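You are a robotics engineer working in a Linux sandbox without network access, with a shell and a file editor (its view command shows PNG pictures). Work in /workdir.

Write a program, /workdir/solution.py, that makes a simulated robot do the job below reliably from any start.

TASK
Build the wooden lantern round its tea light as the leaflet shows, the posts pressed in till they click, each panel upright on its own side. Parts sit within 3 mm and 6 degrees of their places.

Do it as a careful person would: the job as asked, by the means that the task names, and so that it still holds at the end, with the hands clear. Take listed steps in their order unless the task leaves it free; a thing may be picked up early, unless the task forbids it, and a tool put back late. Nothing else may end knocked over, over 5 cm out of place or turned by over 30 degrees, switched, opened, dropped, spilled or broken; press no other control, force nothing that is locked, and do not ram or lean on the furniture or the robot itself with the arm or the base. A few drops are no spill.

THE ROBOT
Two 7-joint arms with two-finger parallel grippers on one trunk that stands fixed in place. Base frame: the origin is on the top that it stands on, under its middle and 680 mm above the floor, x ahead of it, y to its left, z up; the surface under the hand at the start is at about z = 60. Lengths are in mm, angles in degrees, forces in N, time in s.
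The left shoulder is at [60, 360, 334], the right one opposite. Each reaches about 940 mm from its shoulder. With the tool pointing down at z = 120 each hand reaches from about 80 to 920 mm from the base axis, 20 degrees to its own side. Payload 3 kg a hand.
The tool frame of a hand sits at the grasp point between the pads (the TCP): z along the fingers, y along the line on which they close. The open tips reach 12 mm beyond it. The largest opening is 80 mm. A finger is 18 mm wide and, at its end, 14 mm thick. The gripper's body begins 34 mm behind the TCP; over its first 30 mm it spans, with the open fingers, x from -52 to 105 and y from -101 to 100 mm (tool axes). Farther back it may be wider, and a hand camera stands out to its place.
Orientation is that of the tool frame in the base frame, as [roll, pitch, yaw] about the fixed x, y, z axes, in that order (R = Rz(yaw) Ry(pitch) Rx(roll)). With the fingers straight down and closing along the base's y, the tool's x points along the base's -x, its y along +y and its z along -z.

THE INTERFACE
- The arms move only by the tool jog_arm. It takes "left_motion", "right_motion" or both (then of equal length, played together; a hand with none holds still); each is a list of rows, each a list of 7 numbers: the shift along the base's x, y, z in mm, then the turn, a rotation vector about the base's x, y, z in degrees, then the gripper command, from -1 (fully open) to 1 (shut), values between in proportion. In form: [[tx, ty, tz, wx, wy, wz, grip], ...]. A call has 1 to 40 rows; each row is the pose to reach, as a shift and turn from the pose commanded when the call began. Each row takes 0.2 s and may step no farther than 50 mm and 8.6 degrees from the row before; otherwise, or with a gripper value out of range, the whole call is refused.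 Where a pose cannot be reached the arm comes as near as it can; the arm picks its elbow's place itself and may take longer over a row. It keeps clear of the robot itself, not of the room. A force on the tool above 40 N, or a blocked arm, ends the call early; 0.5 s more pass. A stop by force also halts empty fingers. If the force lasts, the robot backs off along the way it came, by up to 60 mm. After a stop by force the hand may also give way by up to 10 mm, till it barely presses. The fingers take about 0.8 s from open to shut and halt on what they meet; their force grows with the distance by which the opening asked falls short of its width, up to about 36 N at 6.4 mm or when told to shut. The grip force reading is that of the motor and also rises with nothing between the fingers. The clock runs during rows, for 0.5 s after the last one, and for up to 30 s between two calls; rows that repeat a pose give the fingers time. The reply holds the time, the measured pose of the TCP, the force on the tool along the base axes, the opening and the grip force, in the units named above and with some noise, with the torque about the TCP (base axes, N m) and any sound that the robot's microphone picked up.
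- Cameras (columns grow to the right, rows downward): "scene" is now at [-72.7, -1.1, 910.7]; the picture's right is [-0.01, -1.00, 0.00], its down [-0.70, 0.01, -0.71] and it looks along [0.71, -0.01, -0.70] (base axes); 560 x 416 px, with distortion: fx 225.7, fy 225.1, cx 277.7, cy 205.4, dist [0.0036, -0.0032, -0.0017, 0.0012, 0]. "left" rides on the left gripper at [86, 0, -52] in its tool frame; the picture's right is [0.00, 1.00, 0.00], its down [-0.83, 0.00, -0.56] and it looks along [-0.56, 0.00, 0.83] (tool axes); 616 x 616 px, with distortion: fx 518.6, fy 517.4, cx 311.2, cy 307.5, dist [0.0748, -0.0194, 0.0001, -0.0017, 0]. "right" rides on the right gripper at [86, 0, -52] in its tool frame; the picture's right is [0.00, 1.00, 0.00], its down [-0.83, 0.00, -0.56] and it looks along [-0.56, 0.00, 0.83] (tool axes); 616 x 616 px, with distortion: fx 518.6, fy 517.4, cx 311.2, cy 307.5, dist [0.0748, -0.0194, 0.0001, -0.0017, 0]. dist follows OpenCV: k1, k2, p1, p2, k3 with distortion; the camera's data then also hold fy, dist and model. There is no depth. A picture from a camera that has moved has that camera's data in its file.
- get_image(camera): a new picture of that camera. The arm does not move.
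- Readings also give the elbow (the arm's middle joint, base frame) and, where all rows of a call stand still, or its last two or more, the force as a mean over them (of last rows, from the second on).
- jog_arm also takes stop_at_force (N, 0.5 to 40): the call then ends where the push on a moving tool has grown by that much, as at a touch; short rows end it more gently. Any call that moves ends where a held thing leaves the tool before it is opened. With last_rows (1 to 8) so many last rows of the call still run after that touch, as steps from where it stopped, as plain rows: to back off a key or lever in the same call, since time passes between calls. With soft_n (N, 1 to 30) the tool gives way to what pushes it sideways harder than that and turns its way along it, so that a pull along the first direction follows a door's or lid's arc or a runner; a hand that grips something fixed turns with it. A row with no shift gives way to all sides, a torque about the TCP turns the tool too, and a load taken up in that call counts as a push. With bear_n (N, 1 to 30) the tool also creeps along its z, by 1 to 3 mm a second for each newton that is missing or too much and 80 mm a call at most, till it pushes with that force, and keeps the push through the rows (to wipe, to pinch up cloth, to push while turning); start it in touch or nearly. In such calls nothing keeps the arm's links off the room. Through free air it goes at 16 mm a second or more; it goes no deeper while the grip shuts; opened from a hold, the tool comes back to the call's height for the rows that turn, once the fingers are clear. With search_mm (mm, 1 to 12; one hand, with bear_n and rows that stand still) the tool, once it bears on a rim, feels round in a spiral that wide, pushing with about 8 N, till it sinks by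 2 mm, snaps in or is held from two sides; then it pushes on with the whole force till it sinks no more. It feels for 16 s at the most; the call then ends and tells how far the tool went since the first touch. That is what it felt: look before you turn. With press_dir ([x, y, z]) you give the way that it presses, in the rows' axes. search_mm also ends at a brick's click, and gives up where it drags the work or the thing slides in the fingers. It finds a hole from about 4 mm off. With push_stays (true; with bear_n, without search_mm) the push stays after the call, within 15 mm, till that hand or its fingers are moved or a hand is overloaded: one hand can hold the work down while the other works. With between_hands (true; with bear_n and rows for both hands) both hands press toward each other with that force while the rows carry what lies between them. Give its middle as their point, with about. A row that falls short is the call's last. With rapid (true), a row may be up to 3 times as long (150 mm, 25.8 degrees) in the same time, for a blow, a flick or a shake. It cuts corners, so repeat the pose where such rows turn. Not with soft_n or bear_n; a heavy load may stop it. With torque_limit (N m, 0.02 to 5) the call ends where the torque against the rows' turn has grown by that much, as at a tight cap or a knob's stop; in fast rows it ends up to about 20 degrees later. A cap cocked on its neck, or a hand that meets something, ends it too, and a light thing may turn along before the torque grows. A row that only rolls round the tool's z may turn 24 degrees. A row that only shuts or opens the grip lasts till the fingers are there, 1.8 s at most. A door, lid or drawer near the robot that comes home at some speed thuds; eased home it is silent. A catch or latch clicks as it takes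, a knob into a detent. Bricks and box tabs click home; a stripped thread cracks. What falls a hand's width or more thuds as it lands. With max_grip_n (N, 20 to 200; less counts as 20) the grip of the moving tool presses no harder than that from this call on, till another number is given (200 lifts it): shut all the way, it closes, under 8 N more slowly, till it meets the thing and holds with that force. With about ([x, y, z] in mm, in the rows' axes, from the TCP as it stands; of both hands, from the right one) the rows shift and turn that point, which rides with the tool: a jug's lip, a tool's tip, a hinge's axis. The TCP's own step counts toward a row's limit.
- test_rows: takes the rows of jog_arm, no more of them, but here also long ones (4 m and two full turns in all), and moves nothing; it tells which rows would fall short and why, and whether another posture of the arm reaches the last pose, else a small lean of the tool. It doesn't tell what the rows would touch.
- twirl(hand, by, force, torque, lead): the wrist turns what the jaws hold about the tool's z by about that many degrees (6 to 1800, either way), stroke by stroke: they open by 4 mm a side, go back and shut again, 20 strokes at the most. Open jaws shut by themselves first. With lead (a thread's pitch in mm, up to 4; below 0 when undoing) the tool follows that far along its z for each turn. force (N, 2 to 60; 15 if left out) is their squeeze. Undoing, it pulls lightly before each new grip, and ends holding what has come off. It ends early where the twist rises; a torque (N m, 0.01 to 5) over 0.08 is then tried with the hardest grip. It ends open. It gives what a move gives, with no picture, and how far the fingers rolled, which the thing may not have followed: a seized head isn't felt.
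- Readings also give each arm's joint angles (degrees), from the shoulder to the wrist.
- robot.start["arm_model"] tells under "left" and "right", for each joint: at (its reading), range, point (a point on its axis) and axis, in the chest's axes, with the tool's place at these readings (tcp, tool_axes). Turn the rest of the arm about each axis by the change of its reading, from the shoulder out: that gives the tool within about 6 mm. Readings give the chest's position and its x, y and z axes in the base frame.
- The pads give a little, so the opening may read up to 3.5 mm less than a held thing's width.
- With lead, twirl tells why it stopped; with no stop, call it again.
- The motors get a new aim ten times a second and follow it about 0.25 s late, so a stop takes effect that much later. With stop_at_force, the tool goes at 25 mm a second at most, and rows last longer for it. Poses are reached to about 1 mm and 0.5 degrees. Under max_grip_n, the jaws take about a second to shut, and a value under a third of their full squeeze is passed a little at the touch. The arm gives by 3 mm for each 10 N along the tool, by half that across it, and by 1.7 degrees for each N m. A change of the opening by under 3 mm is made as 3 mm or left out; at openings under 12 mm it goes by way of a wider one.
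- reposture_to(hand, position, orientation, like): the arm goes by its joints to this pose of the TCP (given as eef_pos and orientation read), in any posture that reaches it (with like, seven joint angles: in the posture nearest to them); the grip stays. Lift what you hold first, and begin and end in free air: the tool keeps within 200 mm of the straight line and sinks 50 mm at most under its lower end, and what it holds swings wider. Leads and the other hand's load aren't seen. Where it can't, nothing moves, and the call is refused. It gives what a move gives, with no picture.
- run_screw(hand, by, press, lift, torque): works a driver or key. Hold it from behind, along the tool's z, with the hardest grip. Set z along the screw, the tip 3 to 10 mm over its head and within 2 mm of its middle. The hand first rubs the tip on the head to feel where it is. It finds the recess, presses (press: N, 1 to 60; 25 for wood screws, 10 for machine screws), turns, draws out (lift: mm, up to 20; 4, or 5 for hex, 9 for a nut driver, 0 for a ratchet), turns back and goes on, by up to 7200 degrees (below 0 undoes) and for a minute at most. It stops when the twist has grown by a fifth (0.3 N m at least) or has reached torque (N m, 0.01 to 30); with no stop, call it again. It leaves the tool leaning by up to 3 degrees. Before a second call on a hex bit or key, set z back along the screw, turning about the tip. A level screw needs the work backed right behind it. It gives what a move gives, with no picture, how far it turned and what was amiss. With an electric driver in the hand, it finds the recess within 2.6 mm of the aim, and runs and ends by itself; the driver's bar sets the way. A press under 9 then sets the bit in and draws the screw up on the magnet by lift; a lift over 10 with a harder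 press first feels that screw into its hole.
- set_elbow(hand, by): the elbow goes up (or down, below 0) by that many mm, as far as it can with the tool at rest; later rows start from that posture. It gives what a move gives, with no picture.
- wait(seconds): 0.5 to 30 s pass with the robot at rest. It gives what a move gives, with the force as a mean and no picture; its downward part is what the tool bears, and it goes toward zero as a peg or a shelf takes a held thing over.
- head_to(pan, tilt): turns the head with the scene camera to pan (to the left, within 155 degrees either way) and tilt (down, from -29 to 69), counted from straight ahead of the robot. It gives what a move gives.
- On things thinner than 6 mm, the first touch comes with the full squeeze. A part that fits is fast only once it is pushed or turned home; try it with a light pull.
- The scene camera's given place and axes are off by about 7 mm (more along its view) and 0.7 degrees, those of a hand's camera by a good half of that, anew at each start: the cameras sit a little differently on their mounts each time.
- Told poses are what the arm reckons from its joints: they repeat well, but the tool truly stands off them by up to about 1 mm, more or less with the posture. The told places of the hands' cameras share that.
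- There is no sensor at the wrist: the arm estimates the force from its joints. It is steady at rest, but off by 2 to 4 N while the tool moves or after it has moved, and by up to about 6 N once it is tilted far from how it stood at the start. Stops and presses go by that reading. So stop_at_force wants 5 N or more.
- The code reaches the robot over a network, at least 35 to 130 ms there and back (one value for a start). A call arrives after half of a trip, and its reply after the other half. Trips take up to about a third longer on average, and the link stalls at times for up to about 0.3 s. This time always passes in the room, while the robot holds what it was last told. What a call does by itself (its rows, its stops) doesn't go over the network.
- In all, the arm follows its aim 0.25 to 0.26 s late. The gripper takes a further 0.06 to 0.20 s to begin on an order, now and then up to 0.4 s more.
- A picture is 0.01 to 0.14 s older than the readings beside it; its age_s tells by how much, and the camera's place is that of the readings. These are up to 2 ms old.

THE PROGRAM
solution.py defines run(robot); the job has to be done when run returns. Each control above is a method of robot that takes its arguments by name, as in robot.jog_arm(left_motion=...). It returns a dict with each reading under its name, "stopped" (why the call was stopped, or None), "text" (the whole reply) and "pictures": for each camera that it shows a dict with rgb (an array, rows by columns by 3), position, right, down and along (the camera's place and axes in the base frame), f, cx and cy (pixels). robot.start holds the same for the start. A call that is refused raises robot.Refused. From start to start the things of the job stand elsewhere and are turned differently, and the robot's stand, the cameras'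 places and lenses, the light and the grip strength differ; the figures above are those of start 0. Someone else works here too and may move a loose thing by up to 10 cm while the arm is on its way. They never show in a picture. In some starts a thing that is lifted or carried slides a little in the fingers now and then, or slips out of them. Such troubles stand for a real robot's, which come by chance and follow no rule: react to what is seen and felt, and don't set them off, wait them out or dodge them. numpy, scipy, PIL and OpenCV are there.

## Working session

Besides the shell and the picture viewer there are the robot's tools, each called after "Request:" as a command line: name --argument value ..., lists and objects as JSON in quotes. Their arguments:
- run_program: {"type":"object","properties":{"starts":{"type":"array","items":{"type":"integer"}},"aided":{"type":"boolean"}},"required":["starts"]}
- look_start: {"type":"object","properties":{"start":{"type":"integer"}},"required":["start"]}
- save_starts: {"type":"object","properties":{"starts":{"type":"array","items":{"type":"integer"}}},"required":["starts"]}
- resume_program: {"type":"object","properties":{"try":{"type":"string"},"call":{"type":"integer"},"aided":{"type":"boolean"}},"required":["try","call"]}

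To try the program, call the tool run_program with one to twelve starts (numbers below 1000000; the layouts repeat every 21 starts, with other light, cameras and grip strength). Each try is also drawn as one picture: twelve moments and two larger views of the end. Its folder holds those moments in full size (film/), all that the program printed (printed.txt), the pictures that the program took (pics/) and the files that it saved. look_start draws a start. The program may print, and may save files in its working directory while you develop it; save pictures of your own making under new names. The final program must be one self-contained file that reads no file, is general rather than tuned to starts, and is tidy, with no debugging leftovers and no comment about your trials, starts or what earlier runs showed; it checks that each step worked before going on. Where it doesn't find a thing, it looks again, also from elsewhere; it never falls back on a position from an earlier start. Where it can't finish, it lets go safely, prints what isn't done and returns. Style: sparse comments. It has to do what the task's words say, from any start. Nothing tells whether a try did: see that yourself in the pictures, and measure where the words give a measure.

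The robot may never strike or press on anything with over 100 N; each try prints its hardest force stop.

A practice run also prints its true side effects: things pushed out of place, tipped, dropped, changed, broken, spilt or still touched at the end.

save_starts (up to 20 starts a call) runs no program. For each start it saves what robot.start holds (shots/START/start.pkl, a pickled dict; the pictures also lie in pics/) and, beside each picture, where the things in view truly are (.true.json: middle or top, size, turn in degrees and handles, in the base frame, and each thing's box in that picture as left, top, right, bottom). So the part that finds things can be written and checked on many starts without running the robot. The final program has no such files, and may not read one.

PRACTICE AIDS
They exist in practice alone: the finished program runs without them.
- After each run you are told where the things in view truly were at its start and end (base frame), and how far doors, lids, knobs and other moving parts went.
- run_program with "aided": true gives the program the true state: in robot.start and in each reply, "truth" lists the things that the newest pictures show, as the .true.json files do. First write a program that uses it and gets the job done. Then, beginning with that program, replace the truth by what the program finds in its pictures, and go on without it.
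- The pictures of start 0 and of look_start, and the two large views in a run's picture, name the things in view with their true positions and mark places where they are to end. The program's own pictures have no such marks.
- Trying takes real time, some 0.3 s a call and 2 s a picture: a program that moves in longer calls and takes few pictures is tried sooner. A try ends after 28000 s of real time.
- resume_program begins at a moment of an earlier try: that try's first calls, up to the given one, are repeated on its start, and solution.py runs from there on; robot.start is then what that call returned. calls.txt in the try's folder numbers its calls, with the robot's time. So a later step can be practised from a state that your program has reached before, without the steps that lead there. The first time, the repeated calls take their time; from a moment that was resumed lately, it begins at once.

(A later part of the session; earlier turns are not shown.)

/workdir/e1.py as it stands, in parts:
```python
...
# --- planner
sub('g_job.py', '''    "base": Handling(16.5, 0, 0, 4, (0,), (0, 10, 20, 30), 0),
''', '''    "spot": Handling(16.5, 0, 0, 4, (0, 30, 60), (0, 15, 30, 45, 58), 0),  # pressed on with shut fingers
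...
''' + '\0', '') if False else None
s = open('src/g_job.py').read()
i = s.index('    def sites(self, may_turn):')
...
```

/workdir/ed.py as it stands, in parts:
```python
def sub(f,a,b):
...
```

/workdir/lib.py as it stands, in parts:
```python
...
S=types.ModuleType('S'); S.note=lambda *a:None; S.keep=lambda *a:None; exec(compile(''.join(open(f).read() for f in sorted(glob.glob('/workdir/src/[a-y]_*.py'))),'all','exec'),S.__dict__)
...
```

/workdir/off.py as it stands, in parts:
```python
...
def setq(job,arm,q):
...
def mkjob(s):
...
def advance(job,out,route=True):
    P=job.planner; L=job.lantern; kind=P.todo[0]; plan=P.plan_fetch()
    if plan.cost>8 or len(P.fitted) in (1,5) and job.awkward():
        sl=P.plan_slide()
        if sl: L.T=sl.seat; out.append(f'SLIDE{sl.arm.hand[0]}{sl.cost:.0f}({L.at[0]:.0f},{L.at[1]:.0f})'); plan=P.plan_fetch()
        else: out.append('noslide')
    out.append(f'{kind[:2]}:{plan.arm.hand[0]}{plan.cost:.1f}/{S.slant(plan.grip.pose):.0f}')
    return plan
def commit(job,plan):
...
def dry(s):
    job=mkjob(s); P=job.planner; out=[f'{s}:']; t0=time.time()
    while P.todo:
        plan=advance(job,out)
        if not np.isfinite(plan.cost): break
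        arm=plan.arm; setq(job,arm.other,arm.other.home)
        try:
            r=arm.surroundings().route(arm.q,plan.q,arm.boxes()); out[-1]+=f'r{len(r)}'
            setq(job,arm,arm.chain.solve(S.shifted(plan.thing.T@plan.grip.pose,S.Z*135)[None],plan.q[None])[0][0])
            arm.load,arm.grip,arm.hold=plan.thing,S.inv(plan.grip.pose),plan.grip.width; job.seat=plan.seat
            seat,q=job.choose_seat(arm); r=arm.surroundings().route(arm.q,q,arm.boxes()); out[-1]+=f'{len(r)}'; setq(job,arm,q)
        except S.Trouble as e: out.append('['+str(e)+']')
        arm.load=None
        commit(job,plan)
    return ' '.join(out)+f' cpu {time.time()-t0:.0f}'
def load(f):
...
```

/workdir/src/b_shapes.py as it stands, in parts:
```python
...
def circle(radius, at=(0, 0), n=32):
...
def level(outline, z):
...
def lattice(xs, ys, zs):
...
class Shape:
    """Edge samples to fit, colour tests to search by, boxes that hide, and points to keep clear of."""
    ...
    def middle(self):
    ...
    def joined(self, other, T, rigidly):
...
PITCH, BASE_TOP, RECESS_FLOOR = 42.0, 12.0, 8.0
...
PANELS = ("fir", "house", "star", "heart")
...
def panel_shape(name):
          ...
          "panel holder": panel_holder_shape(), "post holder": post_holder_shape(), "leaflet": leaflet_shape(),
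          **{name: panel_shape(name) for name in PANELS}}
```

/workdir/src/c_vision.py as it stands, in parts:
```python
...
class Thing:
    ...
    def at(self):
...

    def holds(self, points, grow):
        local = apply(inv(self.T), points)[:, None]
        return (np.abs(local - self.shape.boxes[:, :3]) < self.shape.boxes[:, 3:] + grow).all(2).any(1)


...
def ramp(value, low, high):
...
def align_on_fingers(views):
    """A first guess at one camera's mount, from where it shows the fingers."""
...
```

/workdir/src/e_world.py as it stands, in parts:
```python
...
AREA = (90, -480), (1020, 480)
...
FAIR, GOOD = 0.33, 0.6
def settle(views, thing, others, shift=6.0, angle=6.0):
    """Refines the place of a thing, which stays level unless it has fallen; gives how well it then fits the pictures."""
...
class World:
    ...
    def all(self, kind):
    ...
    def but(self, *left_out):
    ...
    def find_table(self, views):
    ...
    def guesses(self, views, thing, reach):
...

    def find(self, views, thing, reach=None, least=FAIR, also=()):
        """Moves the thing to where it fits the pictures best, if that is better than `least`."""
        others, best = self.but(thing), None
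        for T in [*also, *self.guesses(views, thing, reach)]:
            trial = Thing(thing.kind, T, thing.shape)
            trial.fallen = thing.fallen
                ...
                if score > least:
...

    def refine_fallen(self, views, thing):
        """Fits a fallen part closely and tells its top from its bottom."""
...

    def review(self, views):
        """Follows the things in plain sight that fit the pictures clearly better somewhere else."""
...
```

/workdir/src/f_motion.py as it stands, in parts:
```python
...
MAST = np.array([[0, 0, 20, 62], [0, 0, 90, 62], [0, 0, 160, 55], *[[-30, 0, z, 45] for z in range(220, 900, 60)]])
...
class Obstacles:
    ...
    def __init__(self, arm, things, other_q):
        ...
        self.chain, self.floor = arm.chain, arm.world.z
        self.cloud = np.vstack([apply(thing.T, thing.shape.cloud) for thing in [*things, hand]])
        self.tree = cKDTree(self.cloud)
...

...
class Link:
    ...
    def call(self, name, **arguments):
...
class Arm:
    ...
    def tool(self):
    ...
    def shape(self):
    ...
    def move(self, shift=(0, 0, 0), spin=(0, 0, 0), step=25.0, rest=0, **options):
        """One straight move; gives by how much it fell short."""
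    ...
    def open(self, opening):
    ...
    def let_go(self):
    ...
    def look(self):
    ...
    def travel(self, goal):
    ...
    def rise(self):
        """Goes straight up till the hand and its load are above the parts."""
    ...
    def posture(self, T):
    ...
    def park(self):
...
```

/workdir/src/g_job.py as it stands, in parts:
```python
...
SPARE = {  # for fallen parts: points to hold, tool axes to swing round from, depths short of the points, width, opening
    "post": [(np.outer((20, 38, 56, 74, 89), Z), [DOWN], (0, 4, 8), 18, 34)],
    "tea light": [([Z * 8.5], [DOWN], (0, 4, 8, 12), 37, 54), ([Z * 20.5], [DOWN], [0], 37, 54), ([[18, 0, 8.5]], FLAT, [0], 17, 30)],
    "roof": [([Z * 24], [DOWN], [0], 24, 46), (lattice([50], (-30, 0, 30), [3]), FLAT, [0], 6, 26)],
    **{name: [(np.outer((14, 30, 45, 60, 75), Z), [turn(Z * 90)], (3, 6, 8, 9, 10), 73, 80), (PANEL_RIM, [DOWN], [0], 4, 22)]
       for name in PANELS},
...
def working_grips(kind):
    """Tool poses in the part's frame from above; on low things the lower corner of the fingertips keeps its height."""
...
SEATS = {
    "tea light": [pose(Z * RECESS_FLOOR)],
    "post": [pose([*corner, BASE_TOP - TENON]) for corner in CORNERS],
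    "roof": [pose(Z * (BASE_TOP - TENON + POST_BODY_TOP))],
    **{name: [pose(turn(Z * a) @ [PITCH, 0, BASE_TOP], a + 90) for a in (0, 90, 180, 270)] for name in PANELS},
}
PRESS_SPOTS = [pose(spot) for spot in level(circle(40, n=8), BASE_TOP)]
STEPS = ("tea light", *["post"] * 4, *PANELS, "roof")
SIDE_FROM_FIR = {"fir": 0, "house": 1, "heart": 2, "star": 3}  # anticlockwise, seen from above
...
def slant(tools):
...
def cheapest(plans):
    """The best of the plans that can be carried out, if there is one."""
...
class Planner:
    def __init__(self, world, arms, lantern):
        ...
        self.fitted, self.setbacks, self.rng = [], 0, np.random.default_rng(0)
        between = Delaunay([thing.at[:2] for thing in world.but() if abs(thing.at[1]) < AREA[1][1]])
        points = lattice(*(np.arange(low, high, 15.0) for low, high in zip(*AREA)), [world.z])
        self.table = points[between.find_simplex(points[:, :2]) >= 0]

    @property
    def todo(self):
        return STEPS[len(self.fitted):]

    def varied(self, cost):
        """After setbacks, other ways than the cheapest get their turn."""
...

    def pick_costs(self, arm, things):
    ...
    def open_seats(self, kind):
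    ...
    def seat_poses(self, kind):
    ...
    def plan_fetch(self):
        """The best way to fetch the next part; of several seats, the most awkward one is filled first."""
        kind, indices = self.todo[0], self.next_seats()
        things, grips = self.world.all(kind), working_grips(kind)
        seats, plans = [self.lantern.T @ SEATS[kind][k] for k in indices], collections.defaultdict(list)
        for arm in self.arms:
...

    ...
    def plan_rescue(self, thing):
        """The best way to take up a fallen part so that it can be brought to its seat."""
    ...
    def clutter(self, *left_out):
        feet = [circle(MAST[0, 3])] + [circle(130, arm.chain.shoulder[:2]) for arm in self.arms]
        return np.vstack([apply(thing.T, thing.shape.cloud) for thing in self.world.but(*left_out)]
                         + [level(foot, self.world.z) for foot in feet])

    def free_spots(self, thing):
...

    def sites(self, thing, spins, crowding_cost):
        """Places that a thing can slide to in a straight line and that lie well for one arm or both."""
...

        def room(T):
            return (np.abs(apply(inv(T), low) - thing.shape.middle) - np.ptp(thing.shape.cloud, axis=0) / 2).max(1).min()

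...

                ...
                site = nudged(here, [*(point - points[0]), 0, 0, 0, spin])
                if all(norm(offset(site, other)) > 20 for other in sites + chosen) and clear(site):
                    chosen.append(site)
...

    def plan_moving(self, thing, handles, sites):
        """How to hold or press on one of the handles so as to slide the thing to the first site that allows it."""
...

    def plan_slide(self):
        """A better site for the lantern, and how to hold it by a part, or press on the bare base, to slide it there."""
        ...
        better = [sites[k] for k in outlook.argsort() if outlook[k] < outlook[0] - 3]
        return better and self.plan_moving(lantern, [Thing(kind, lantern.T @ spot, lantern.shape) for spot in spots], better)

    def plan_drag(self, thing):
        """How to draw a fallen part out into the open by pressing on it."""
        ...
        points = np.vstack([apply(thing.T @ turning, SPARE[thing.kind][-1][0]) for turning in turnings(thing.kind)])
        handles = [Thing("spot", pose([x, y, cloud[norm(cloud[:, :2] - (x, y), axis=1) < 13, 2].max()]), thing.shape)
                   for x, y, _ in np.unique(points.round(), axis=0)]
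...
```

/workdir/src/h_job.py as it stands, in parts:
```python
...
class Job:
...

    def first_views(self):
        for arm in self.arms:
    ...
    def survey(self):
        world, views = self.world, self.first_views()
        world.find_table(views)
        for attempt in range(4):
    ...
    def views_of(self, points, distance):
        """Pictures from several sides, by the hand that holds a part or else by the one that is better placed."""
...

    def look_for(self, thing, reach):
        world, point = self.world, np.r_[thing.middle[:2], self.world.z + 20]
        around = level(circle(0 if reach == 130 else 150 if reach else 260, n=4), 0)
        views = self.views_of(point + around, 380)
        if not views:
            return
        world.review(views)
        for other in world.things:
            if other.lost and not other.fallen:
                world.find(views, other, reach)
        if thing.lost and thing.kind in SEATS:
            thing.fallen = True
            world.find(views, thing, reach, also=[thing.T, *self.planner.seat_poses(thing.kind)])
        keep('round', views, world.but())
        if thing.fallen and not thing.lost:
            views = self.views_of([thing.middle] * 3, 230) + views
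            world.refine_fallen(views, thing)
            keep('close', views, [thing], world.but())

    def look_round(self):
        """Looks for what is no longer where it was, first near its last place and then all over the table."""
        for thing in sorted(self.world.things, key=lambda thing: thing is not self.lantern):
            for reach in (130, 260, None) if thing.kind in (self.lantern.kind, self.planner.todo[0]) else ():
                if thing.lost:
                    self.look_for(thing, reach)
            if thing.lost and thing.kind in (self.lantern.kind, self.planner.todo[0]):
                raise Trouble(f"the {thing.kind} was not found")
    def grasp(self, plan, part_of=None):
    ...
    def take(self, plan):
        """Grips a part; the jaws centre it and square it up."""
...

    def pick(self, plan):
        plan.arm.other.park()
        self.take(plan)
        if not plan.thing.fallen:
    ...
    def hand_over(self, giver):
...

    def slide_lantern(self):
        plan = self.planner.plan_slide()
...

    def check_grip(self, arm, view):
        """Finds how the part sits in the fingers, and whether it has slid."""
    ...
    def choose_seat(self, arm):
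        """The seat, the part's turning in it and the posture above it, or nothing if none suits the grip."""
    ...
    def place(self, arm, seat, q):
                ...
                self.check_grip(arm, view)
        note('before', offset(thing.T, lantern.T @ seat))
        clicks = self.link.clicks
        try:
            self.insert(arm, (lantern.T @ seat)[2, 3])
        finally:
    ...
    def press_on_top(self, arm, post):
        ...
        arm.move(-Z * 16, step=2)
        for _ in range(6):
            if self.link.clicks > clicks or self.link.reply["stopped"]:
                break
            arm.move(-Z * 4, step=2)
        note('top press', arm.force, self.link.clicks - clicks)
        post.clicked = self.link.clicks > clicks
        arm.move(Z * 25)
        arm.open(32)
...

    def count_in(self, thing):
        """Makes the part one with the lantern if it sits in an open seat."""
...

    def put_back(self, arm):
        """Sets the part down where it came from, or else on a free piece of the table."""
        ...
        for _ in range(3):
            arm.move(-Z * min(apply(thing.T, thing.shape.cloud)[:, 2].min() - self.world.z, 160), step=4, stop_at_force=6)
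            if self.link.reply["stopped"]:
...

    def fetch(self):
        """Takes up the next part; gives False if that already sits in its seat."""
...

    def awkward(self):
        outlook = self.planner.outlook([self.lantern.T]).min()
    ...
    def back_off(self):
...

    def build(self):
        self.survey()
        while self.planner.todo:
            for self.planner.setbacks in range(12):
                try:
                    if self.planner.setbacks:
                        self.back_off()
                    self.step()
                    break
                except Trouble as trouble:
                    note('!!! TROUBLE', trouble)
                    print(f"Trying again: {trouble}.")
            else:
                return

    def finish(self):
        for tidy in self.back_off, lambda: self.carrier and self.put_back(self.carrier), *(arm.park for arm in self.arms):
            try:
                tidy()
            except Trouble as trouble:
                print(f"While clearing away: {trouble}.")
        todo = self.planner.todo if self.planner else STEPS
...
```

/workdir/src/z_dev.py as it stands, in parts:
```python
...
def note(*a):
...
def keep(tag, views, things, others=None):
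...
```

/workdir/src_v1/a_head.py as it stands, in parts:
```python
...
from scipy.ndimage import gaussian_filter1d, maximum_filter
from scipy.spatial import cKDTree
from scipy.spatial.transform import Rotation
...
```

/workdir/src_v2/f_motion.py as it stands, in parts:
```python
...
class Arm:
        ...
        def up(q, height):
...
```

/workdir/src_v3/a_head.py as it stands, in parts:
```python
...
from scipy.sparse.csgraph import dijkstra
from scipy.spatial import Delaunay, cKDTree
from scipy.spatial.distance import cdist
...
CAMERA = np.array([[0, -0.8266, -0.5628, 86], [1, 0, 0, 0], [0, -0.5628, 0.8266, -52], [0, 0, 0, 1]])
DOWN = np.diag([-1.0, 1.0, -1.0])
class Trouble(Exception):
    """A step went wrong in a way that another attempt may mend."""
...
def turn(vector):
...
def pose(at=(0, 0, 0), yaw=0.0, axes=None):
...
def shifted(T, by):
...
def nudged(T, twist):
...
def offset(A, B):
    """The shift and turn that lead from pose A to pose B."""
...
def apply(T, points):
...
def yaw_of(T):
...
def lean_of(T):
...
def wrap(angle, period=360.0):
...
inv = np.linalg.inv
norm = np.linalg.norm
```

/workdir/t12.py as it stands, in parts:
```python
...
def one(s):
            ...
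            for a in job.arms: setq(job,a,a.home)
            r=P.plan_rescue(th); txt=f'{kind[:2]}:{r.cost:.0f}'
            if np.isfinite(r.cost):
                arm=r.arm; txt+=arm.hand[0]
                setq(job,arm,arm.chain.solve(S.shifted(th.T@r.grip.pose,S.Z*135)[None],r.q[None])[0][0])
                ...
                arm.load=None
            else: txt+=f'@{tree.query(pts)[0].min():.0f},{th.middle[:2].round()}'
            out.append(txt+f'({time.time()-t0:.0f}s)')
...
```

```bash
cd /workdir && cat > e2.py <<'EOF'
from ed import sub
sub('b_shapes.py', '''          **{name: panel_shape(name) for name in PANELS}}''', '''          "spot": Shape(0), **{name: panel_shape(name) for name in PANELS}}''')
sub('g_job.py', 'Thing(kind, lantern.T @ spot, lantern.shape)', 'Thing(kind, lantern.T @ spot)')
sub('g_job.py', '2].max()]), thing.shape)', '2].max()]))')

# --- world
s = open('src/e_world.py').read()
i, j = s.index('    def find(self, views'), s.index('    def refine_fallen')
s = s[:i] + '''    def candidates(self, views, thing, reach, least, also=()):
        """The thing at each distinct place where it fits the pictures better than `least`, the best one first."""
        others, found, distinct = self.but(thing), [], []
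        for n, T in enumerate([*also, *self.guesses(views, thing, reach)]):
            trial = Thing(thing.kind, T, thing.shape)
            trial.fallen = thing.fallen
            if not any(other.holds(trial.middle[None], [4, 4, 0]).any() or norm(other.middle - trial.middle) < 25
                       and other.kind == trial.kind for other in others):
                score = settle(views, trial, others)
                if 0.6 * FAIR < score < 0.8:
                    score = settle(views, trial, others)
                found.append((score - 0.02 * (n > 0), trial))
        for score, trial in sorted(found, key=lambda pair: -pair[0]):
            if score > least and all(norm(trial.middle - other.middle) > 25 for other in distinct):
                distinct.append(trial)
                note('   find', thing.kind, score, trial.middle, trial.T[:3, 2], yaw_of(trial.T))
        return distinct

    def find(self, views, thing, reach=None, least=FAIR, also=()):
        found = self.candidates(views, thing, reach, least, also)
        if found:
            thing.T, thing.lost = found[0].T, False
        return bool(found)

''' + s[j:]
open('src/e_world.py','w').write(s)

# --- job
s = open('src/h_job.py').read()
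i, j = s.index('    def first_views(self):'), s.index('        world.find_table(views)')
s = s[:i] + '''    def overview(self, arm):
        """Pictures of the arm's half of the table from high above."""
        views = []
        arm.other.park()
        for x, y, z, pitch in (250, 170, 560, 30), (470, 170, 580, 34), (560, 170, 530, 10), (400, 560, 680, 20):
            R = DOWN @ turn(Y * pitch)
            arm.travel(arm.posture(pose([x, arm.side * y, z] - R @ CAMERA[:3, 3], axes=R)))
            views.append(arm.look())
        return views

    def survey(self):
        world, views = self.world, []
        for arm in self.arms:
            arm.squeeze = -0.5
        self.link.call("jog_arm", **{arm.hand + "_motion": [[0, 0, (480 - arm.tool[2, 3]) * k / 10, 0, 0, 0, arm.squeeze]
                                                            for k in range(1, 11)] for arm in self.arms})
        for arm in self.arms:
            views += self.overview(arm)
            align_on_fingers(views[-4:])
''' + s[j:]
i, j = s.index('    def look_for(self'), s.index('    def look_round(self')
s = s[:i] + '''    def look_for(self, thing, reach):
        world, last = self.world, thing.T
        if reach:
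            views = self.views_of([*thing.middle[:2], world.z + 20] + level(circle(reach - 130, n=4), 0), 380)
        else:
            views = [view for arm in self.arms for view in self.overview(arm)]
        if not views:
            return
        world.review(views)
        for other in world.things:
            if other.lost and not other.fallen:
                world.find(views, other, reach)
        keep('round', views, world.but())
        if thing.lost and thing.kind in SEATS:
            thing.fallen, likely = True, [last, *self.planner.seat_poses(thing.kind)]
            for trial in world.candidates(views, thing, reach, 0.8 * FAIR, likely)[:3]:
                thing.T, thing.lost = trial.T, False
                closer = self.views_of([thing.middle] * 3, 230) + views
                world.find(closer, thing, 70, also=[thing.T])
                world.refine_fallen(closer, thing)
                keep('close', closer, [thing], world.but())
                if not thing.lost:
                    return
            thing.T = last

''' + s[j:]
i, j = s.index('    def slide_lantern(self'), s.index('    def check_grip(self')
s = s[:i] + '''    def slide(self, thing, plan):
        arm, way = plan.arm, offset(thing.T, plan.seat)
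        note('=== slide', thing.kind, arm.hand, plan.cost, way, plan.grip.pose[:3, 2], plan.thing.at)
        arm.other.park()
        self.grasp(plan, thing)
        grip = inv(arm.tool) @ thing.T
        if plan.grip.width:
            arm.move(way[:3], way[3:], step=8, about=(thing.at - arm.tool[:3, 3]).tolist(), stop_at_force=15)
        else:
            arm.move(-Z * 7, step=2)
            arm.move(way[:3], step=5, bear_n=8, press_dir=[0, 0, -1])
            arm.move(Z * 10)
        thing.T, thing.views = nudged(thing.T, offset(thing.T, arm.tool @ grip) * [1, 1, 0, 0, 0, 1]), []
        if plan.grip.width:
            arm.let_go()
        arm.rise()
        arm.open(38)
        thing.lost = True
        self.look_round()

''' + s[j:]
open('src/h_job.py','w').write(s)
sub('h_job.py', '''        note('before', offset(thing.T, lantern.T @ seat))
        clicks = self.link.clicks
''', '''        self.fit_in(arm, seat)

    def fit_in(self, arm, seat):
        thing, lantern, clicks = arm.load, self.lantern, self.link.clicks
        note('before', offset(thing.T, lantern.T @ seat))
''')
sub('h_job.py', '''        clicks = self.link.clicks
        arm.move(Z * 45)
''', '''        """Presses till the post clicks or, as one that is home already, bears the hardest push."""
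        clicks = self.link.clicks
        arm.move(Z * 45)
''')
sub('h_job.py', '''        for _ in range(6):
            if self.link.clicks > clicks or self.link.reply["stopped"]:
                break
            arm.move(-Z * 4, step=2)
        note('top press', arm.force, self.link.clicks - clicks)
        post.clicked = self.link.clicks > clicks
''', '''        for _ in range(7):
            post.clicked = self.link.clicks > clicks or bool(self.link.reply["stopped"])
            if post.clicked:
                break
            arm.move(-Z * 4, step=2)
        note('top press', arm.force, self.link.clicks - clicks)
''')
s = open('src/h_job.py').read()
i, j = s.index('    def count_in(self'), s.index('    def put_back(self')
s = s[:i] + '''    def seat_of(self, thing, slack=1.0):
        """Which of the open seats a part sits in."""
        for index in self.planner.open_seats(thing.kind):
            T = inv(self.lantern.T @ SEATS[thing.kind][index]) @ thing.T
            errors = norm(T[:2, 3]), T[2, 3], lean_of(T), wrap(yaw_of(T), thing.shape.period or 1)
            if (np.abs(errors) < slack * np.array([2.8, 2, 3, 4])).all():
                return index
        return None

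    def count_in(self, thing):
        """Makes the part one with the lantern if it is home."""
        kind, lantern, index = thing.kind, self.lantern, self.seat_of(thing)
        if index is None or kind == "post" and not thing.clicked:
            return False
        self.world.things.remove(thing)
        lantern.kind, lantern.shape = "lantern", lantern.shape.joined(thing.shape, SEATS[kind][index], kind != "tea light")
        self.planner.fitted.append((kind, index))
        return True

''' + s[j:]
i, j = s.index('    def fetch(self'), s.index('    def awkward(self')
s = s[:i] + '''    def press_home(self, post, index):
        """Finishes a post that stands in a socket; pulling it could lift the base."""
        plan = self.planner.plan_moving(post, [post], [post.T])
        if not plan:
            raise Trouble("the post in its socket cannot be reached")
        plan.arm.other.park()
        self.take(plan)
        seat = SEATS["post"][index]
        self.fit_in(plan.arm, seat @ pose(yaw=90 * round(yaw_of(inv(self.lantern.T) @ post.T) / 90)))

    def recover(self, thing):
        """Does the next thing that a fallen part needs; gives False if there is no way."""
        index = self.seat_of(thing, 2.5)
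        if self.count_in(thing):
            pass
        elif thing.kind == "post" and index is not None:
            self.press_home(thing, index)
        elif plan := self.planner.plan_rescue(thing):
            self.pick(plan)
        elif plan := self.planner.plan_drag(thing):
            self.slide(thing, plan)
        else:
            return False
        return True

    def fetch(self):
        planner, kind = self.planner, self.planner.todo[0]
        if any(self.recover(thing) for thing in self.world.all(kind) if thing.fallen):
            return
        plan = planner.plan_fetch()
        new_stage = not planner.setbacks and len(planner.fitted) in (1, 5)
        if (not plan or plan.cost > 8 + planner.setbacks or new_stage and self.awkward()) and (slide := planner.plan_slide()):
            self.slide(self.lantern, slide)
            plan = planner.plan_fetch()
        plan = plan or cheapest(map(planner.plan_rescue, self.world.all(kind)))
        if not plan:
            raise Trouble(f"neither arm can fit the {kind}")
        self.pick(plan)

    def deliver(self):
        for _ in range(3):
            if way := self.choose_seat(self.carrier):
                return self.place(self.carrier, *way)
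            try:
                self.hand_over(self.carrier)
            except Impossible:
                break
        self.put_back(self.carrier)
        raise Trouble("the part cannot be brought to its seat as it is held")

''' + s[j:]
i, j = s.index('    def build(self'), s.index('    def finish(self')
s = s[:i] + '''    def build(self):
        self.survey()
        planner, shaken = self.planner, False
        while planner.todo and planner.setbacks < 14:
            todo = planner.todo
            try:
                if shaken:
                    self.back_off()
                shaken = False
                self.look_round()
                if not self.carrier:
                    self.fetch()
                if self.carrier:
                    self.deliver()
            except Trouble as trouble:
                shaken = True
                note('!!! TROUBLE', trouble)
                print(f"Trying again: {trouble}.")
            planner.setbacks = planner.setbacks + 1 if planner.todo == todo else 0

''' + s[j:]
open('src/h_job.py','w').write(s)
sub('h_job.py', '''    def pick(self, plan):
''', '''    def pick(self, plan):
        note('=== plan', plan.thing.kind, plan.cost, plan.arm.hand, plan.seat, plan.q, plan.grip.pose[:3, 3], plan.grip.pose[:3, 2], plan.grip.width, 'RESCUE' * plan.thing.fallen)
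''')
sub('g_job.py', '''        things, grips = self.world.all(kind), working_grips(kind)
        seats, plans''', '''        things, grips = self.world.all(kind), working_grips(kind)
        seats, plans''')
EOF
python e2.py && ./build.sh && cat lib.py
```

```text
2130 solution.py
import types,pickle,glob,time,sys,json,os,numpy as np,cv2
from mont import mont
np.set_printoptions(precision=2,suppress=True,linewidth=190)
S=types.ModuleType('S'); S.note=lambda *a:None; S.keep=lambda *a:None; exec(compile(''.join(open(f).read() for f in sorted(glob.glob('/workdir/src/[a-y]_*.py'))),'all','exec'),S.__dict__)
KIND={'lantern base':'base','battery tea light':'tea light','lantern roof':'roof','corner post':'post','panel holder':'panel holder','post holder':'post holder','leaflet':'leaflet',**{n+' panel':n for n in S.PANELS}}
def truth_things(tr):
    return [S.Thing(KIND[t['name']],S.pose([*t['centre'][:2],t['foot_top_z'][0]],t['yaw'])) for t in tr if t['name'] in KIND and abs(t['centre'][1])<560]
def survey(s):
    LOG,r,st=pickle.load(open(f'/workdir/runs/007_start{s}/survey.pkl','rb')); M={h:np.zeros(6) for h in S.HANDS}
    return [S.View(p,T,w,M[h]) for h,p,T,w,tr in LOG],M,truth_things(r['truth'] or LOG[0][4]),st
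def draw(view,things,others=None,sc=1.5):
    im=cv2.resize(view.image.astype(np.uint8),None,fx=sc,fy=sc,interpolation=cv2.INTER_CUBIC)
    for t in things:
        for v,e in S.sightings([view],t,others if others is not None else things):
            sn=S.Scan(v,t,e,3); m,w=sn.nearest(1.5)
            for p,k in zip(view.project(sn.points)[0],w):
                cv2.circle(im,(int(round(((p[0]+.5)*sc-.5)*16)),int(round(((p[1]+.5)*sc-.5)*16))),14,(0,255,0) if k>.5 else (255,0,255),-1,cv2.LINE_AA,4)
    return im[::-1,::-1].copy()
```

```bash
cd /workdir && python - <<'EOF'
s=open('off.py').read()
s=s.replace("if plan.cost>8 or len","if not plan or plan.cost>8 or len").replace("if not np.isfinite(plan.cost): break","if not plan: break")
open('off.py','w').write(s)
s=open('t12.py').read()
s=s.replace("""r=P.plan_rescue(th); txt=f'{kind[:2]}:{r.cost:.0f}'
            if np.isfinite(r.cost):
""","""r=P.plan_rescue(th); txt=f'{kind[:2]}:'
            for _ in range(2):
                if not r:
                    d=P.plan_drag(th)
                    if d: txt+=f'D{d.cost:.0f}/{S.slant(d.grip.pose):.0f}/{S.norm(S.offset(th.T,d.seat)):.0f},'; th.T=d.seat; r=P.plan_rescue(th)
                    else: break
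            if r:
                txt+=f'{r.cost:.0f}'
""").replace("else: txt+=f'@","else: txt+=f'FAIL@")
open('t12.py','w').write(s)
EOF
export OMP_NUM_THREADS=1; timeout 560 python t12.py 1 3 0 5
```

```text
1: te:22r>21/z229.(11s) po:D2/0/37,28r>25/z220>13/z197.(30s) po:D3/15/50,19l>13/z194.(10s) po:15r>13/z198.(4s) po:FAIL@22,[127.  28.](6s) fi:30l>26/z181>13/z267.(15s) ho:22r>16/z233.(3s) st:30r>26/z200>14/z247.(7s) he:D3/15/26,D3/0/34,FAIL@17,[180. -45.](15s) ro:D0/0/181,D0/0/30,FAIL@50,[ 315. -210.](10s)
3: te:18r>16/z210.(12s) po:D0/0/49,16l.(10s) po:FAIL@19,[239. 272.](3s) po:16l>13/z176.(5s) po:15l>13/z221.(4s) fi:22l>16/z155.(6s) ho:27r>20/z152.(2s) st:23r>17/z158.(3s) he:21l>15/z158.(4s) ro:D1/15/313,D0/0/30,FAIL@9,[405. -30.](12s)
0: te:22r>19/z247.(5s) po:22l>19/z165.(5s) po:FAIL@29,[881. -96.](5s) po:D0/0/83,19l>15/z211.(6s) po:D2/15/41,19r>13/z223.(10s) fi:19l>16/z228.(4s) ho:32l>25/z173>12/z182.(5s) st:22r>18/z195.(3s) he:21r>16/z199.(3s) ro:D0/0/59,D0/0/30,FAIL@51,[825. 255.](7s)
5: te:24l>18/z203.(12s) po:18l>13/z218.(7s) po:FAIL@13,[218. -83.](5s) po:15r>13/z200.(5s) po:26l>21/z218.(4s) fi:D2/0/35,D2/0/30,FAIL@11,[435. -90.](18s) ho:32r>27/z189>15/z250.(7s) st:19r>15/z198.(4s) he:FAIL@35,[178. -33.](6s) ro:FAIL@5,[ 148. -285.](3s)
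```

```bash
cd /workdir && cat > t14.py <<'EOF'
from off import *
from PIL import Image, ImageDraw
def lying(kind,rng):
    if kind=='post': R=S.turn(S.X*90)
    elif kind=='tea light': R=S.turn(S.X*rng.choice([90,134]))
    elif kind=='roof': R=np.eye(3)
    else: R=S.turn(S.X*90)
    return S.pose(yaw=rng.uniform(0,360))@S.pose(axes=R)
def top(job,th,name,extra=()):
    im=Image.new('RGB',(520,500),'white'); d=ImageDraw.Draw(im); w=job.world
    f=lambda p:(260-p[1]*0.45,470-p[0]*0.45)
    for p in job.planner.table: d.point(f(p),(200,200,200))
    for p in job.planner.clutter(th):
        h=int(np.clip((p[2]-w.z)*2,0,255)); d.point(f(p),(h,0,255-h))
    for p in S.apply(th.T,th.shape.cloud): d.point(f(p),(0,160,0))
    for p in extra: x,y=f(p); d.ellipse((x-2,y-2,x+2,y+2),fill=(0,0,0))
    d.text((5,5),name,fill=(0,0,0)); return np.array(im)
def one(s):
    job=mkjob(s); P=job.planner; rng=np.random.default_rng(s); out=[f'{s}:']; w=job.world; ims=[]
    while P.todo:
        plan=advance(job,[]); kind=P.todo[0]; th=plan.thing; T0=th.T
        tree=S.cKDTree(P.clutter(th)); seat=(job.lantern.T@S.SEATS[kind][plan.seat])[:2,3]
        while True:
            T=lying(kind,rng); f=rng.choice([0,1,rng.random()]); c=seat*f+T0[:2,3]*(1-f)+rng.normal(size=2)*50
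            pts=S.apply(T,th.shape.cloud); T=S.shifted(T,np.r_[c-S.apply(T,th.shape.middle)[:2],w.z-pts[:,2].min()+0.8*(kind in S.PANELS)])
            pts=S.apply(T,th.shape.cloud)
            if tree.query(pts)[0].min()>4 and not any(o.holds(pts,0).any() for o in w.but(th)) and 100<c[0]<900: break
        th.T=T; th.fallen=True; t0=time.time()
        for a in job.arms: setq(job,a,a.home)
        r=P.plan_rescue(th); txt=f'{kind[:2]}:'
        for _ in range(3):
            if not r:
                d=P.plan_drag(th)
                if d: txt+=f'D{d.cost:.0f}/{S.slant(d.grip.pose):.0f}/{S.norm(S.offset(th.T,d.seat)):.0f},'; th.T=d.seat; r=P.plan_rescue(th)
                else: break
        if r: txt+=f'{r.cost:.0f}'
        else:
            sites=P.sites(th,(0,),4); pm=P.plan_moving; got=[]
            P.plan_moving=lambda t,h,s: got.append([np.isfinite(P.pick_costs(a,h)[0]).sum() for a in job.arms]); P.plan_drag(th); del P.plan_moving
            txt+=f'FAIL s{len(sites)} p{got[0][0]},{got[0][1]}'; ims.append(top(job,th,f'{s} {txt}',[S.apply(x,th.shape.middle) for x in sites]))
        out.append(txt)
        th.T=T0; th.fallen=False; commit(job,plan)
    return ' '.join(out),ims
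from multiprocessing import Pool
allims=[]
with Pool(2) as p:
    for r,ims in p.imap(one,map(int,sys.argv[1:])): print(r,flush=True); allims+=ims
allims+=[np.zeros_like(allims[0])]*(-len(allims)%3)
Image.fromarray(np.vstack([np.hstack(allims[k:k+3]) for k in range(0,min(len(allims),9),3)])).save('v/t14.png')
EOF
export OMP_NUM_THREADS=1; timeout 570 python t14.py 1 3 0 5 7 8
```

```text
1: te:47 po:16 po:24 po:D3/15/83,15 po:28 fi:D5/15/75,FAIL s1 p69,27 ho:D0/0/89,20 st:D2/0/67,D3/0/34,D3/15/34,FAIL s3 p20,18 he:30 ro:2
3: te:18 po:25 po:15 po:14 po:22 fi:20 ho:30 st:FAIL s1 p183,261 he:31 ro:1
0: te:25 po:D8/15/183,D3/30/30,D3/30/30,FAIL s12 p39,0 po:D0/0/53,31 po:D2/15/29,D6/0/47,D5/15/47,FAIL s6 p0,8 po:29 fi:20 ho:FAIL s2 p17,10 st:22 he:D10/45/84,D2/15/170,20 ro:1
5: te:41 po:FAIL s3 p0,0 po:22 po:13 po:15 fi:D3/0/45,D2/0/30,D2/0/30,FAIL s3 p46,41 ho:23 st:D6/15/45,D2/0/30,D2/0/30,FAIL s5 p28,24 he:D0/0/78,26 ro:0
7: te:18 po:19 po:18 po:21 po:19 fi:D0/0/80,30 ho:42 st:22 he:21 ro:0
8: te:29 po:18 po:13 po:FAIL s1 p16,27 po:15 fi:32 ho:28 st:22 he:21 ro:1
```

View /workdir/v/t14.png

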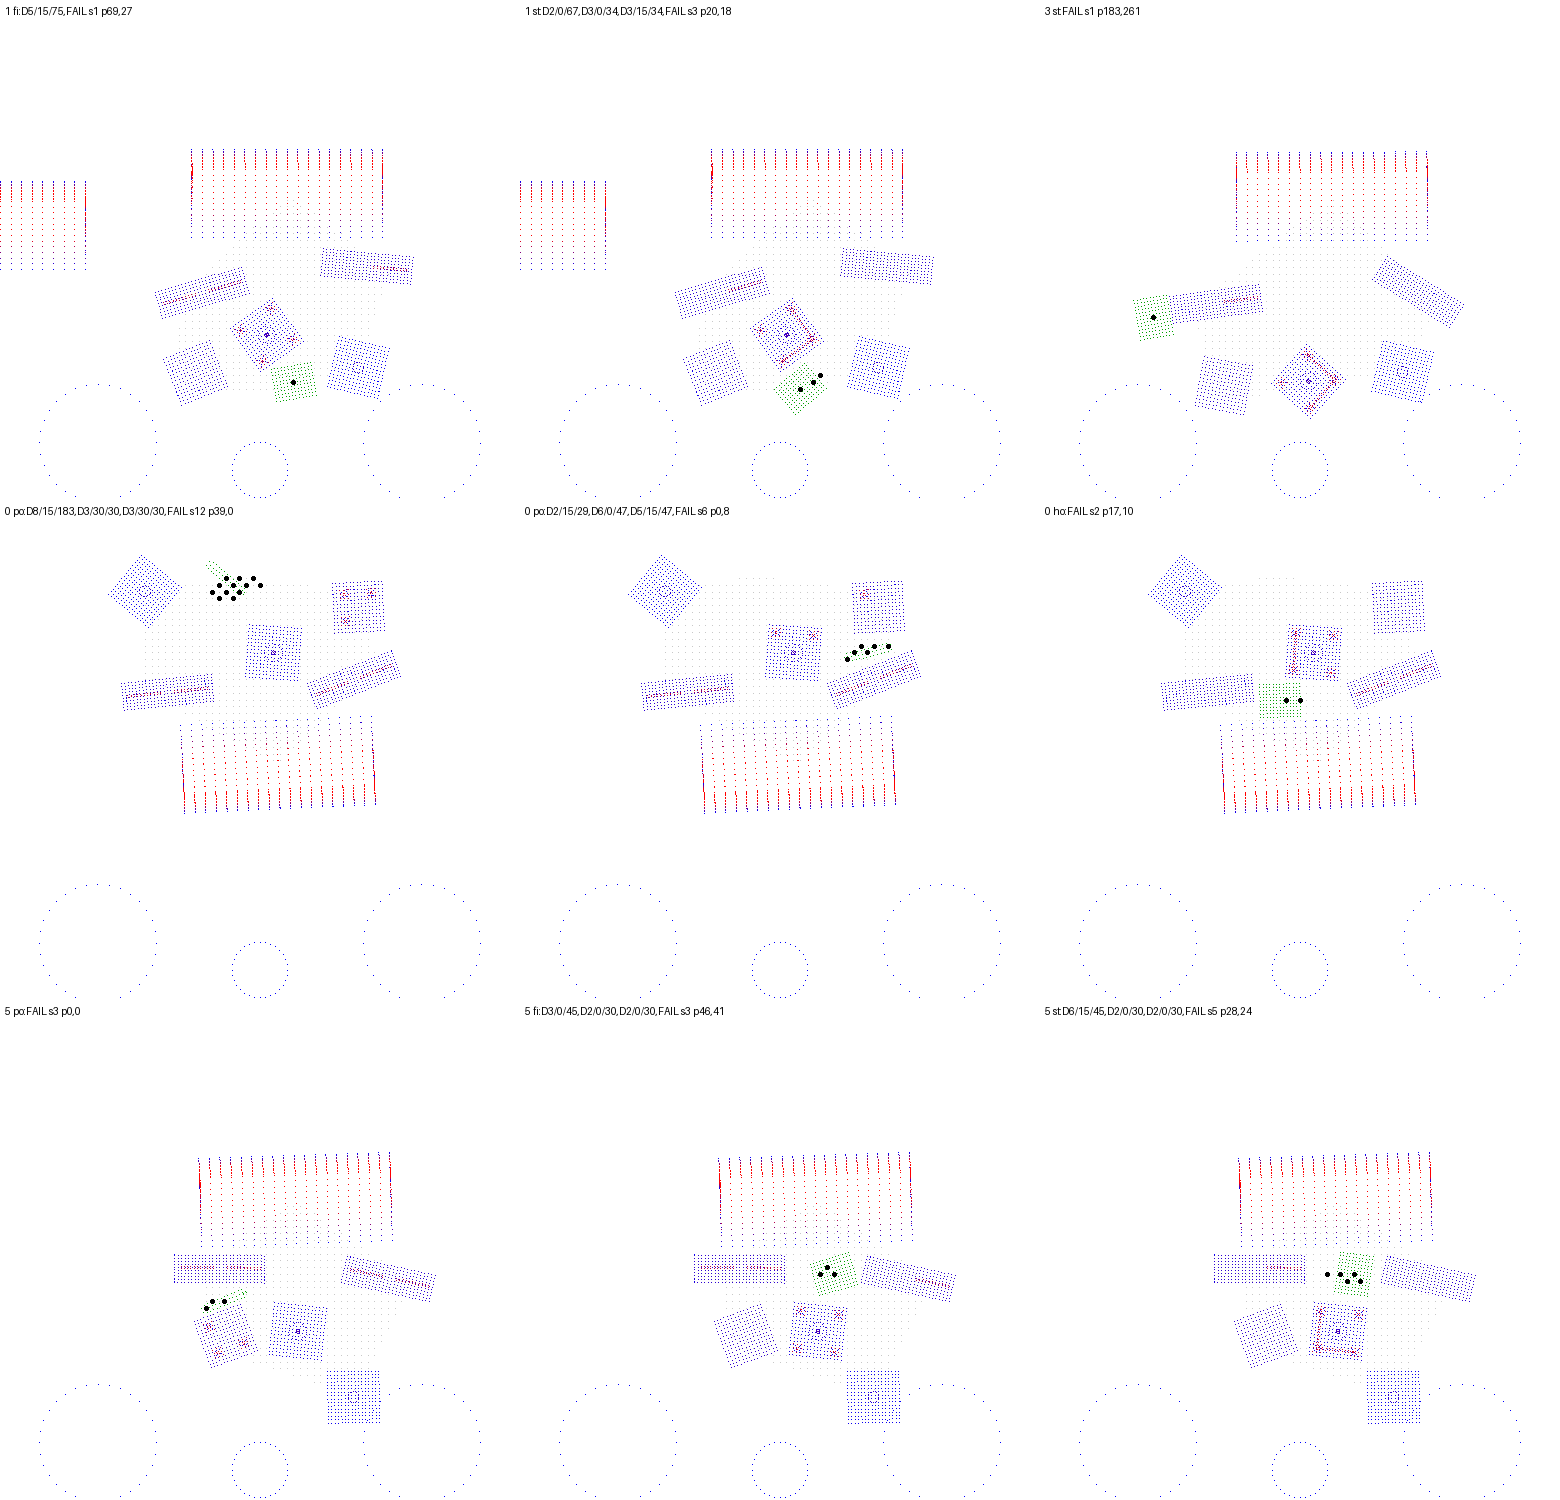

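```bash
cd /workdir && python - <<'EOF'
import pickle,numpy as np,cv2
from PIL import Image
ims=[]
for s in (0,1,2,3,5,15,17,20,8,12,18,19):
    st=pickle.load(open(f'shots/{s}/start.pkl','rb')); p=st['pictures']['scene']; z=60 if s%21 in (0,2,15,17,20) else 0
    x,y=np.meshgrid(np.linspace(1400,-100,250),np.linspace(1100,-1100,367),indexing='ij')
    P=np.dstack([x,y,np.full_like(x,z)])-np.array(p['position'])
    d=P@np.array(p['along']); u=P@np.array(p['right'])/d*p['f']+p['cx']; v=P@np.array(p['down'])/d*p['f']+p['cy']
    im=cv2.remap(p['rgb'],u.astype('f4'),v.astype('f4'),cv2.INTER_LINEAR)
    for gx in (0,500,1000):
        for gy in (-1000,-500,0,500,1000): cv2.circle(im,(int((1100-gy)/6),int((1400-gx)/6)),2,(255,0,0),-1)
    cv2.putText(im,str(s),(5,20),0,0.7,(255,255,0),2); ims.append(im)
Image.fromarray(np.vstack([np.hstack(ims[k:k+4]) for k in (0,4,8)])).save('v/tables.png')
EOF
```

```text
(no output)
```

View /workdir/v/tables.png

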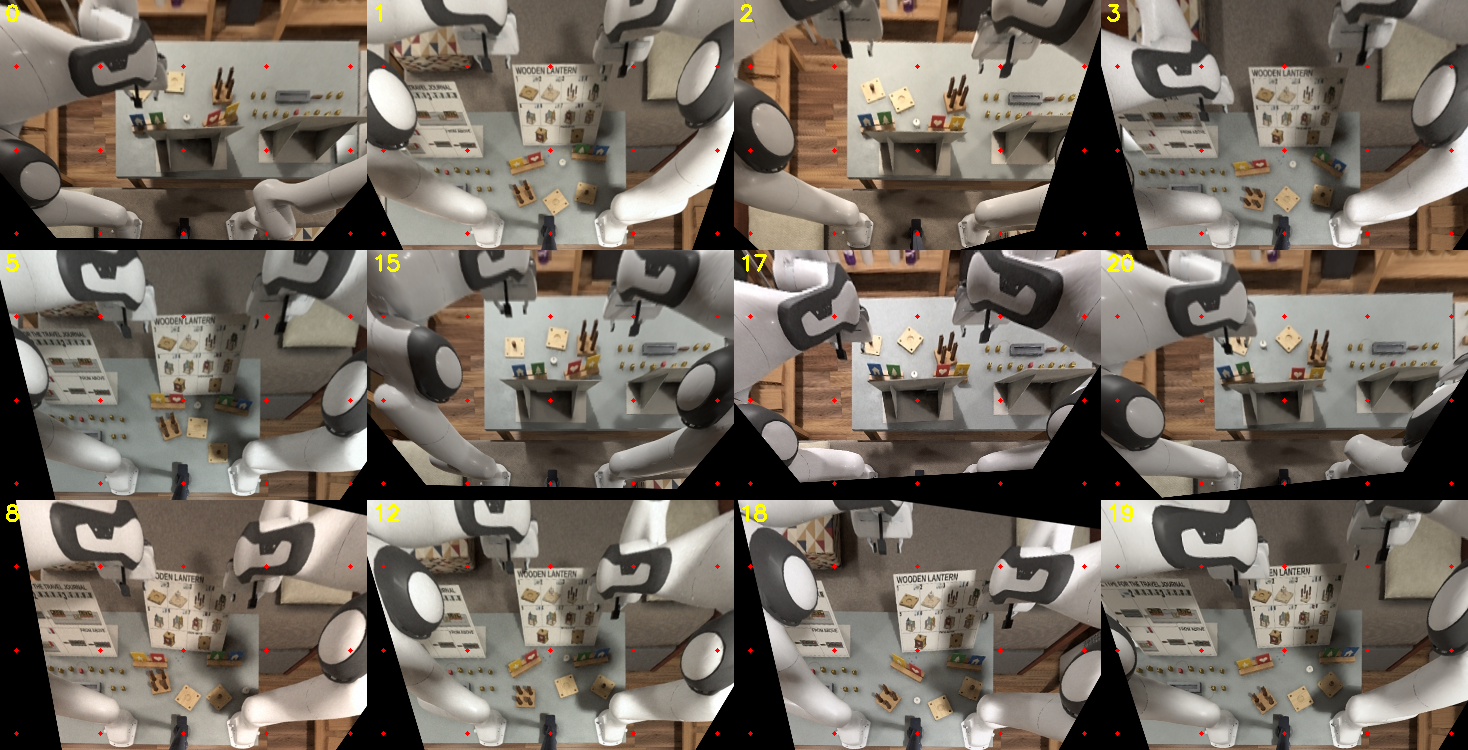

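```bash
cd /workdir && cat > e3.py <<'EOF'
from ed import sub
sub('a_head.py', 'import Delaunay, cKDTree', 'import cKDTree')
sub('g_job.py', '''        between = Delaunay([thing.at[:2] for thing in world.but() if abs(thing.at[1]) < AREA[1][1]])
        points = lattice(*(np.arange(low, high, 15.0) for low, high in zip(*AREA)), [world.z])
        self.table = points[between.find_simplex(points[:, :2]) >= 0]
''', '''        kit = np.vstack([thing.cloud for thing in world.but() if abs(thing.at[1]) < AREA[1][1]])
        self.table = lattice(*(np.arange(values.min() + 40, values.max() - 39, 15) for values in kit.T[:2]), [world.z])
''')
sub('c_vision.py', '''    def holds(self, points, grow):''', '''    @property
    def cloud(self):
        return apply(self.T, self.shape.cloud)

    def holds(self, points, grow):''')
sub('f_motion.py', 'np.vstack([apply(thing.T, thing.shape.cloud) for thing in [*things, hand]])', 'np.vstack([thing.cloud for thing in [*things, hand]])')
sub('g_job.py', '''        return np.vstack([apply(thing.T, thing.shape.cloud) for thing in self.world.but(*left_out)]
                         + [level(foot, self.world.z) for foot in feet])
''', '''        return np.vstack([thing.cloud for thing in self.world.but(*left_out)] + [level(np.vstack(feet), self.world.z)])
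''')
sub('h_job.py', 'min(apply(thing.T, thing.shape.cloud)[:, 2].min() - self.world.z, 160)', 'min(thing.cloud[:, 2].min() - self.world.z, 160)')
s = open('src/g_job.py').read()
i = s.index('    def sites(self, thing')
j = s.index('        def room(T):')
s = s[:i] + '''    def sites(self, thing, spins, apart, shunned=None):
        """Places that a thing can slide to in a straight line, that lie well for the arms and away from what is shunned."""
        here, cloud = thing.T, self.clutter(thing)
        low, tall = cloud[cloud[:, 2] < self.world.z + 130], np.vstack([cloud[cloud[:, 2] > self.world.z + 100], MAST[:1, :3]])
        points = np.vstack([thing.middle, self.table[norm(self.table - thing.middle, axis=1) < 320]])[:, :2]
        reach = np.array([norm(points - arm.chain.shoulder[:2], axis=1) for arm in self.arms])
        strain = 3 * (ramp(reach, 560, 900) + ramp(reach, 400, 150)) + norm(points - points[0], axis=1) / 1000
        strain += ramp(cdist(points, tall[::5, :2]).min(1), 240, 80)
        if shunned is not None:
            strain += 3 * ramp(cdist(points, shunned[::5, :2]).min(1), 240, 40)

''' + s[j:]
s = s.replace("norm(offset(site, other)) > 20 for", "norm(offset(site, other)) > apart for")
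i = s.index('    def plan_slide(self)')
s = s[:i] + '''    def handles(self, thing):
        """Where to hold the lantern by its newest parts, or else the spots to press on."""
        if thing is self.lantern and self.fitted:
            return [Thing(kind, thing.T @ SEATS[kind][k]) for kind, k in self.fitted if kind == self.fitted[-1][0]]
        points = level(circle(40, n=8), BASE_TOP) if thing is self.lantern else SPARE[thing.kind][-1][0]
        points = np.unique(np.vstack([apply(thing.T @ pose(yaw=a), points) for a in (0, 180)]).round(), axis=0)
        near = cdist(points[:, :2], thing.cloud[:, :2]) < 13
        return [Thing("spot", pose([*point[:2], thing.cloud[under, 2].max()])) for point, under in zip(points, near)]

    def spins(self, thing):
        return (0, -22, 22, -45, 45) if thing is self.lantern and len(self.fitted) > 1 else (0,)

    def plan_slide(self):
        """How to slide the lantern to a site that makes the steps to come easier."""
        lantern = self.lantern
        sites = [lantern.T] + self.sites(lantern, self.spins(lantern), 20)
        outlook = self.outlook(sites).min(1)
        note('sites', [(*site[:2, 3].round(), round(yaw_of(site)), cost) for site, cost in sorted(zip(sites, outlook), key=lambda p: p[1])[:6]], outlook[0], len(sites))
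        better = [sites[k] for k in outlook.argsort() if outlook[k] < outlook[0] - 3]
        return better and self.plan_moving(lantern, self.handles(lantern), better)

    def plan_room(self, part):
        """What to slide, the fallen part or the lantern, and how, so that the part can be taken up."""
        def helps(thing, site):
            here, thing.T = thing.T, site
            plan, thing.T = self.plan_rescue(part), here
            return plan

        options = [(thing, self.sites(thing, self.spins(thing)[::3], 45, shunned))
                   for thing, shunned in ((part, self.clutter(part)), (self.lantern, part.cloud))]
        for at_once, (thing, sites) in [(True, option) for option in options] + [(False, options[self.setbacks % 2])]:
            useful = (site for site in sites if norm(offset(thing.T, site)) > 20 and (not at_once or helps(thing, site)))
            if plan := self.plan_moving(thing, self.handles(thing), useful):
                return thing, plan
        return None
'''
s = s.replace("PRESS_SPOTS = [pose(spot) for spot in level(circle(40, n=8), BASE_TOP)]\n", "")
open('src/g_job.py','w').write(s)
sub('h_job.py', '''        elif plan := self.planner.plan_drag(thing):
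            self.slide(thing, plan)
''', '''        elif way := self.planner.plan_room(thing):
            self.slide(*way)
''')
s=open('t14.py').read()
s=s.replace("""d=P.plan_drag(th)
                if d: txt+=f'D{d.cost:.0f}/{S.slant(d.grip.pose):.0f}/{S.norm(S.offset(th.T,d.seat)):.0f},'; th.T=d.seat; r=P.plan_rescue(th)
                else: break""","""P.setbacks=_; d=P.plan_room(th); P.setbacks=0
                if d: m,d=d; txt+=f'{"D" if m is th else "L"}{d.cost:.0f}/{S.slant(d.grip.pose):.0f}/{S.norm(S.offset(m.T,d.seat)):.0f},'; m.T=d.seat; r=P.plan_rescue(th)""")
s=s.replace("""sites=P.sites(th,(0,),4); pm=P.plan_moving; got=[]
            P.plan_moving=lambda t,h,s: got.append([np.isfinite(P.pick_costs(a,h)[0]).sum() for a in job.arms]); P.plan_drag(th); del P.plan_moving""","""sites=P.sites(th,(0,),45,P.clutter(th)); got=[[np.isfinite(P.pick_costs(a,P.handles(th))[0]).sum() for a in job.arms]]""")
s=s.replace("out.append(txt)\n        th.T=T0;","out.append(txt+f'({time.time()-t0:.0f}s)'*(',' in txt))\n        job.lantern.T=L0; th.T=T0;").replace("T0=th.T\n","T0=th.T; L0=job.lantern.T\n")
open('t14.py','w').write(s)
EOF
python e3.py; export OMP_NUM_THREADS=1; timeout 575 python t14.py 1 3 0 5
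```

```text
1: te:47 po:16 po:18 po:L1/0/190,26(12s) po:17 fi:20 ho:20 st:D1/0/97,23(17s) he:31 ro:1
3: te:18 po:25 po:15 po:14 po:22 fi:20 ho:30 st:L1/0/54,FAIL s1 p183,261(51s) he:31 ro:1
0: te:25 po:19 po:14 po:17 po:27 fi:L0/0/129,D3/15/202,20(54s) ho:24 st:D1/0/79,39(18s) he:32 ro:2
5: te:41 po:L1/0/116,FAIL s2 p0,0(56s) po:22 po:13 po:15 fi:L0/0/153,D0/0/81,24(67s) ho:23 st:L1/0/77,30(24s) he:D1/0/143,32(14s) ro:0
```

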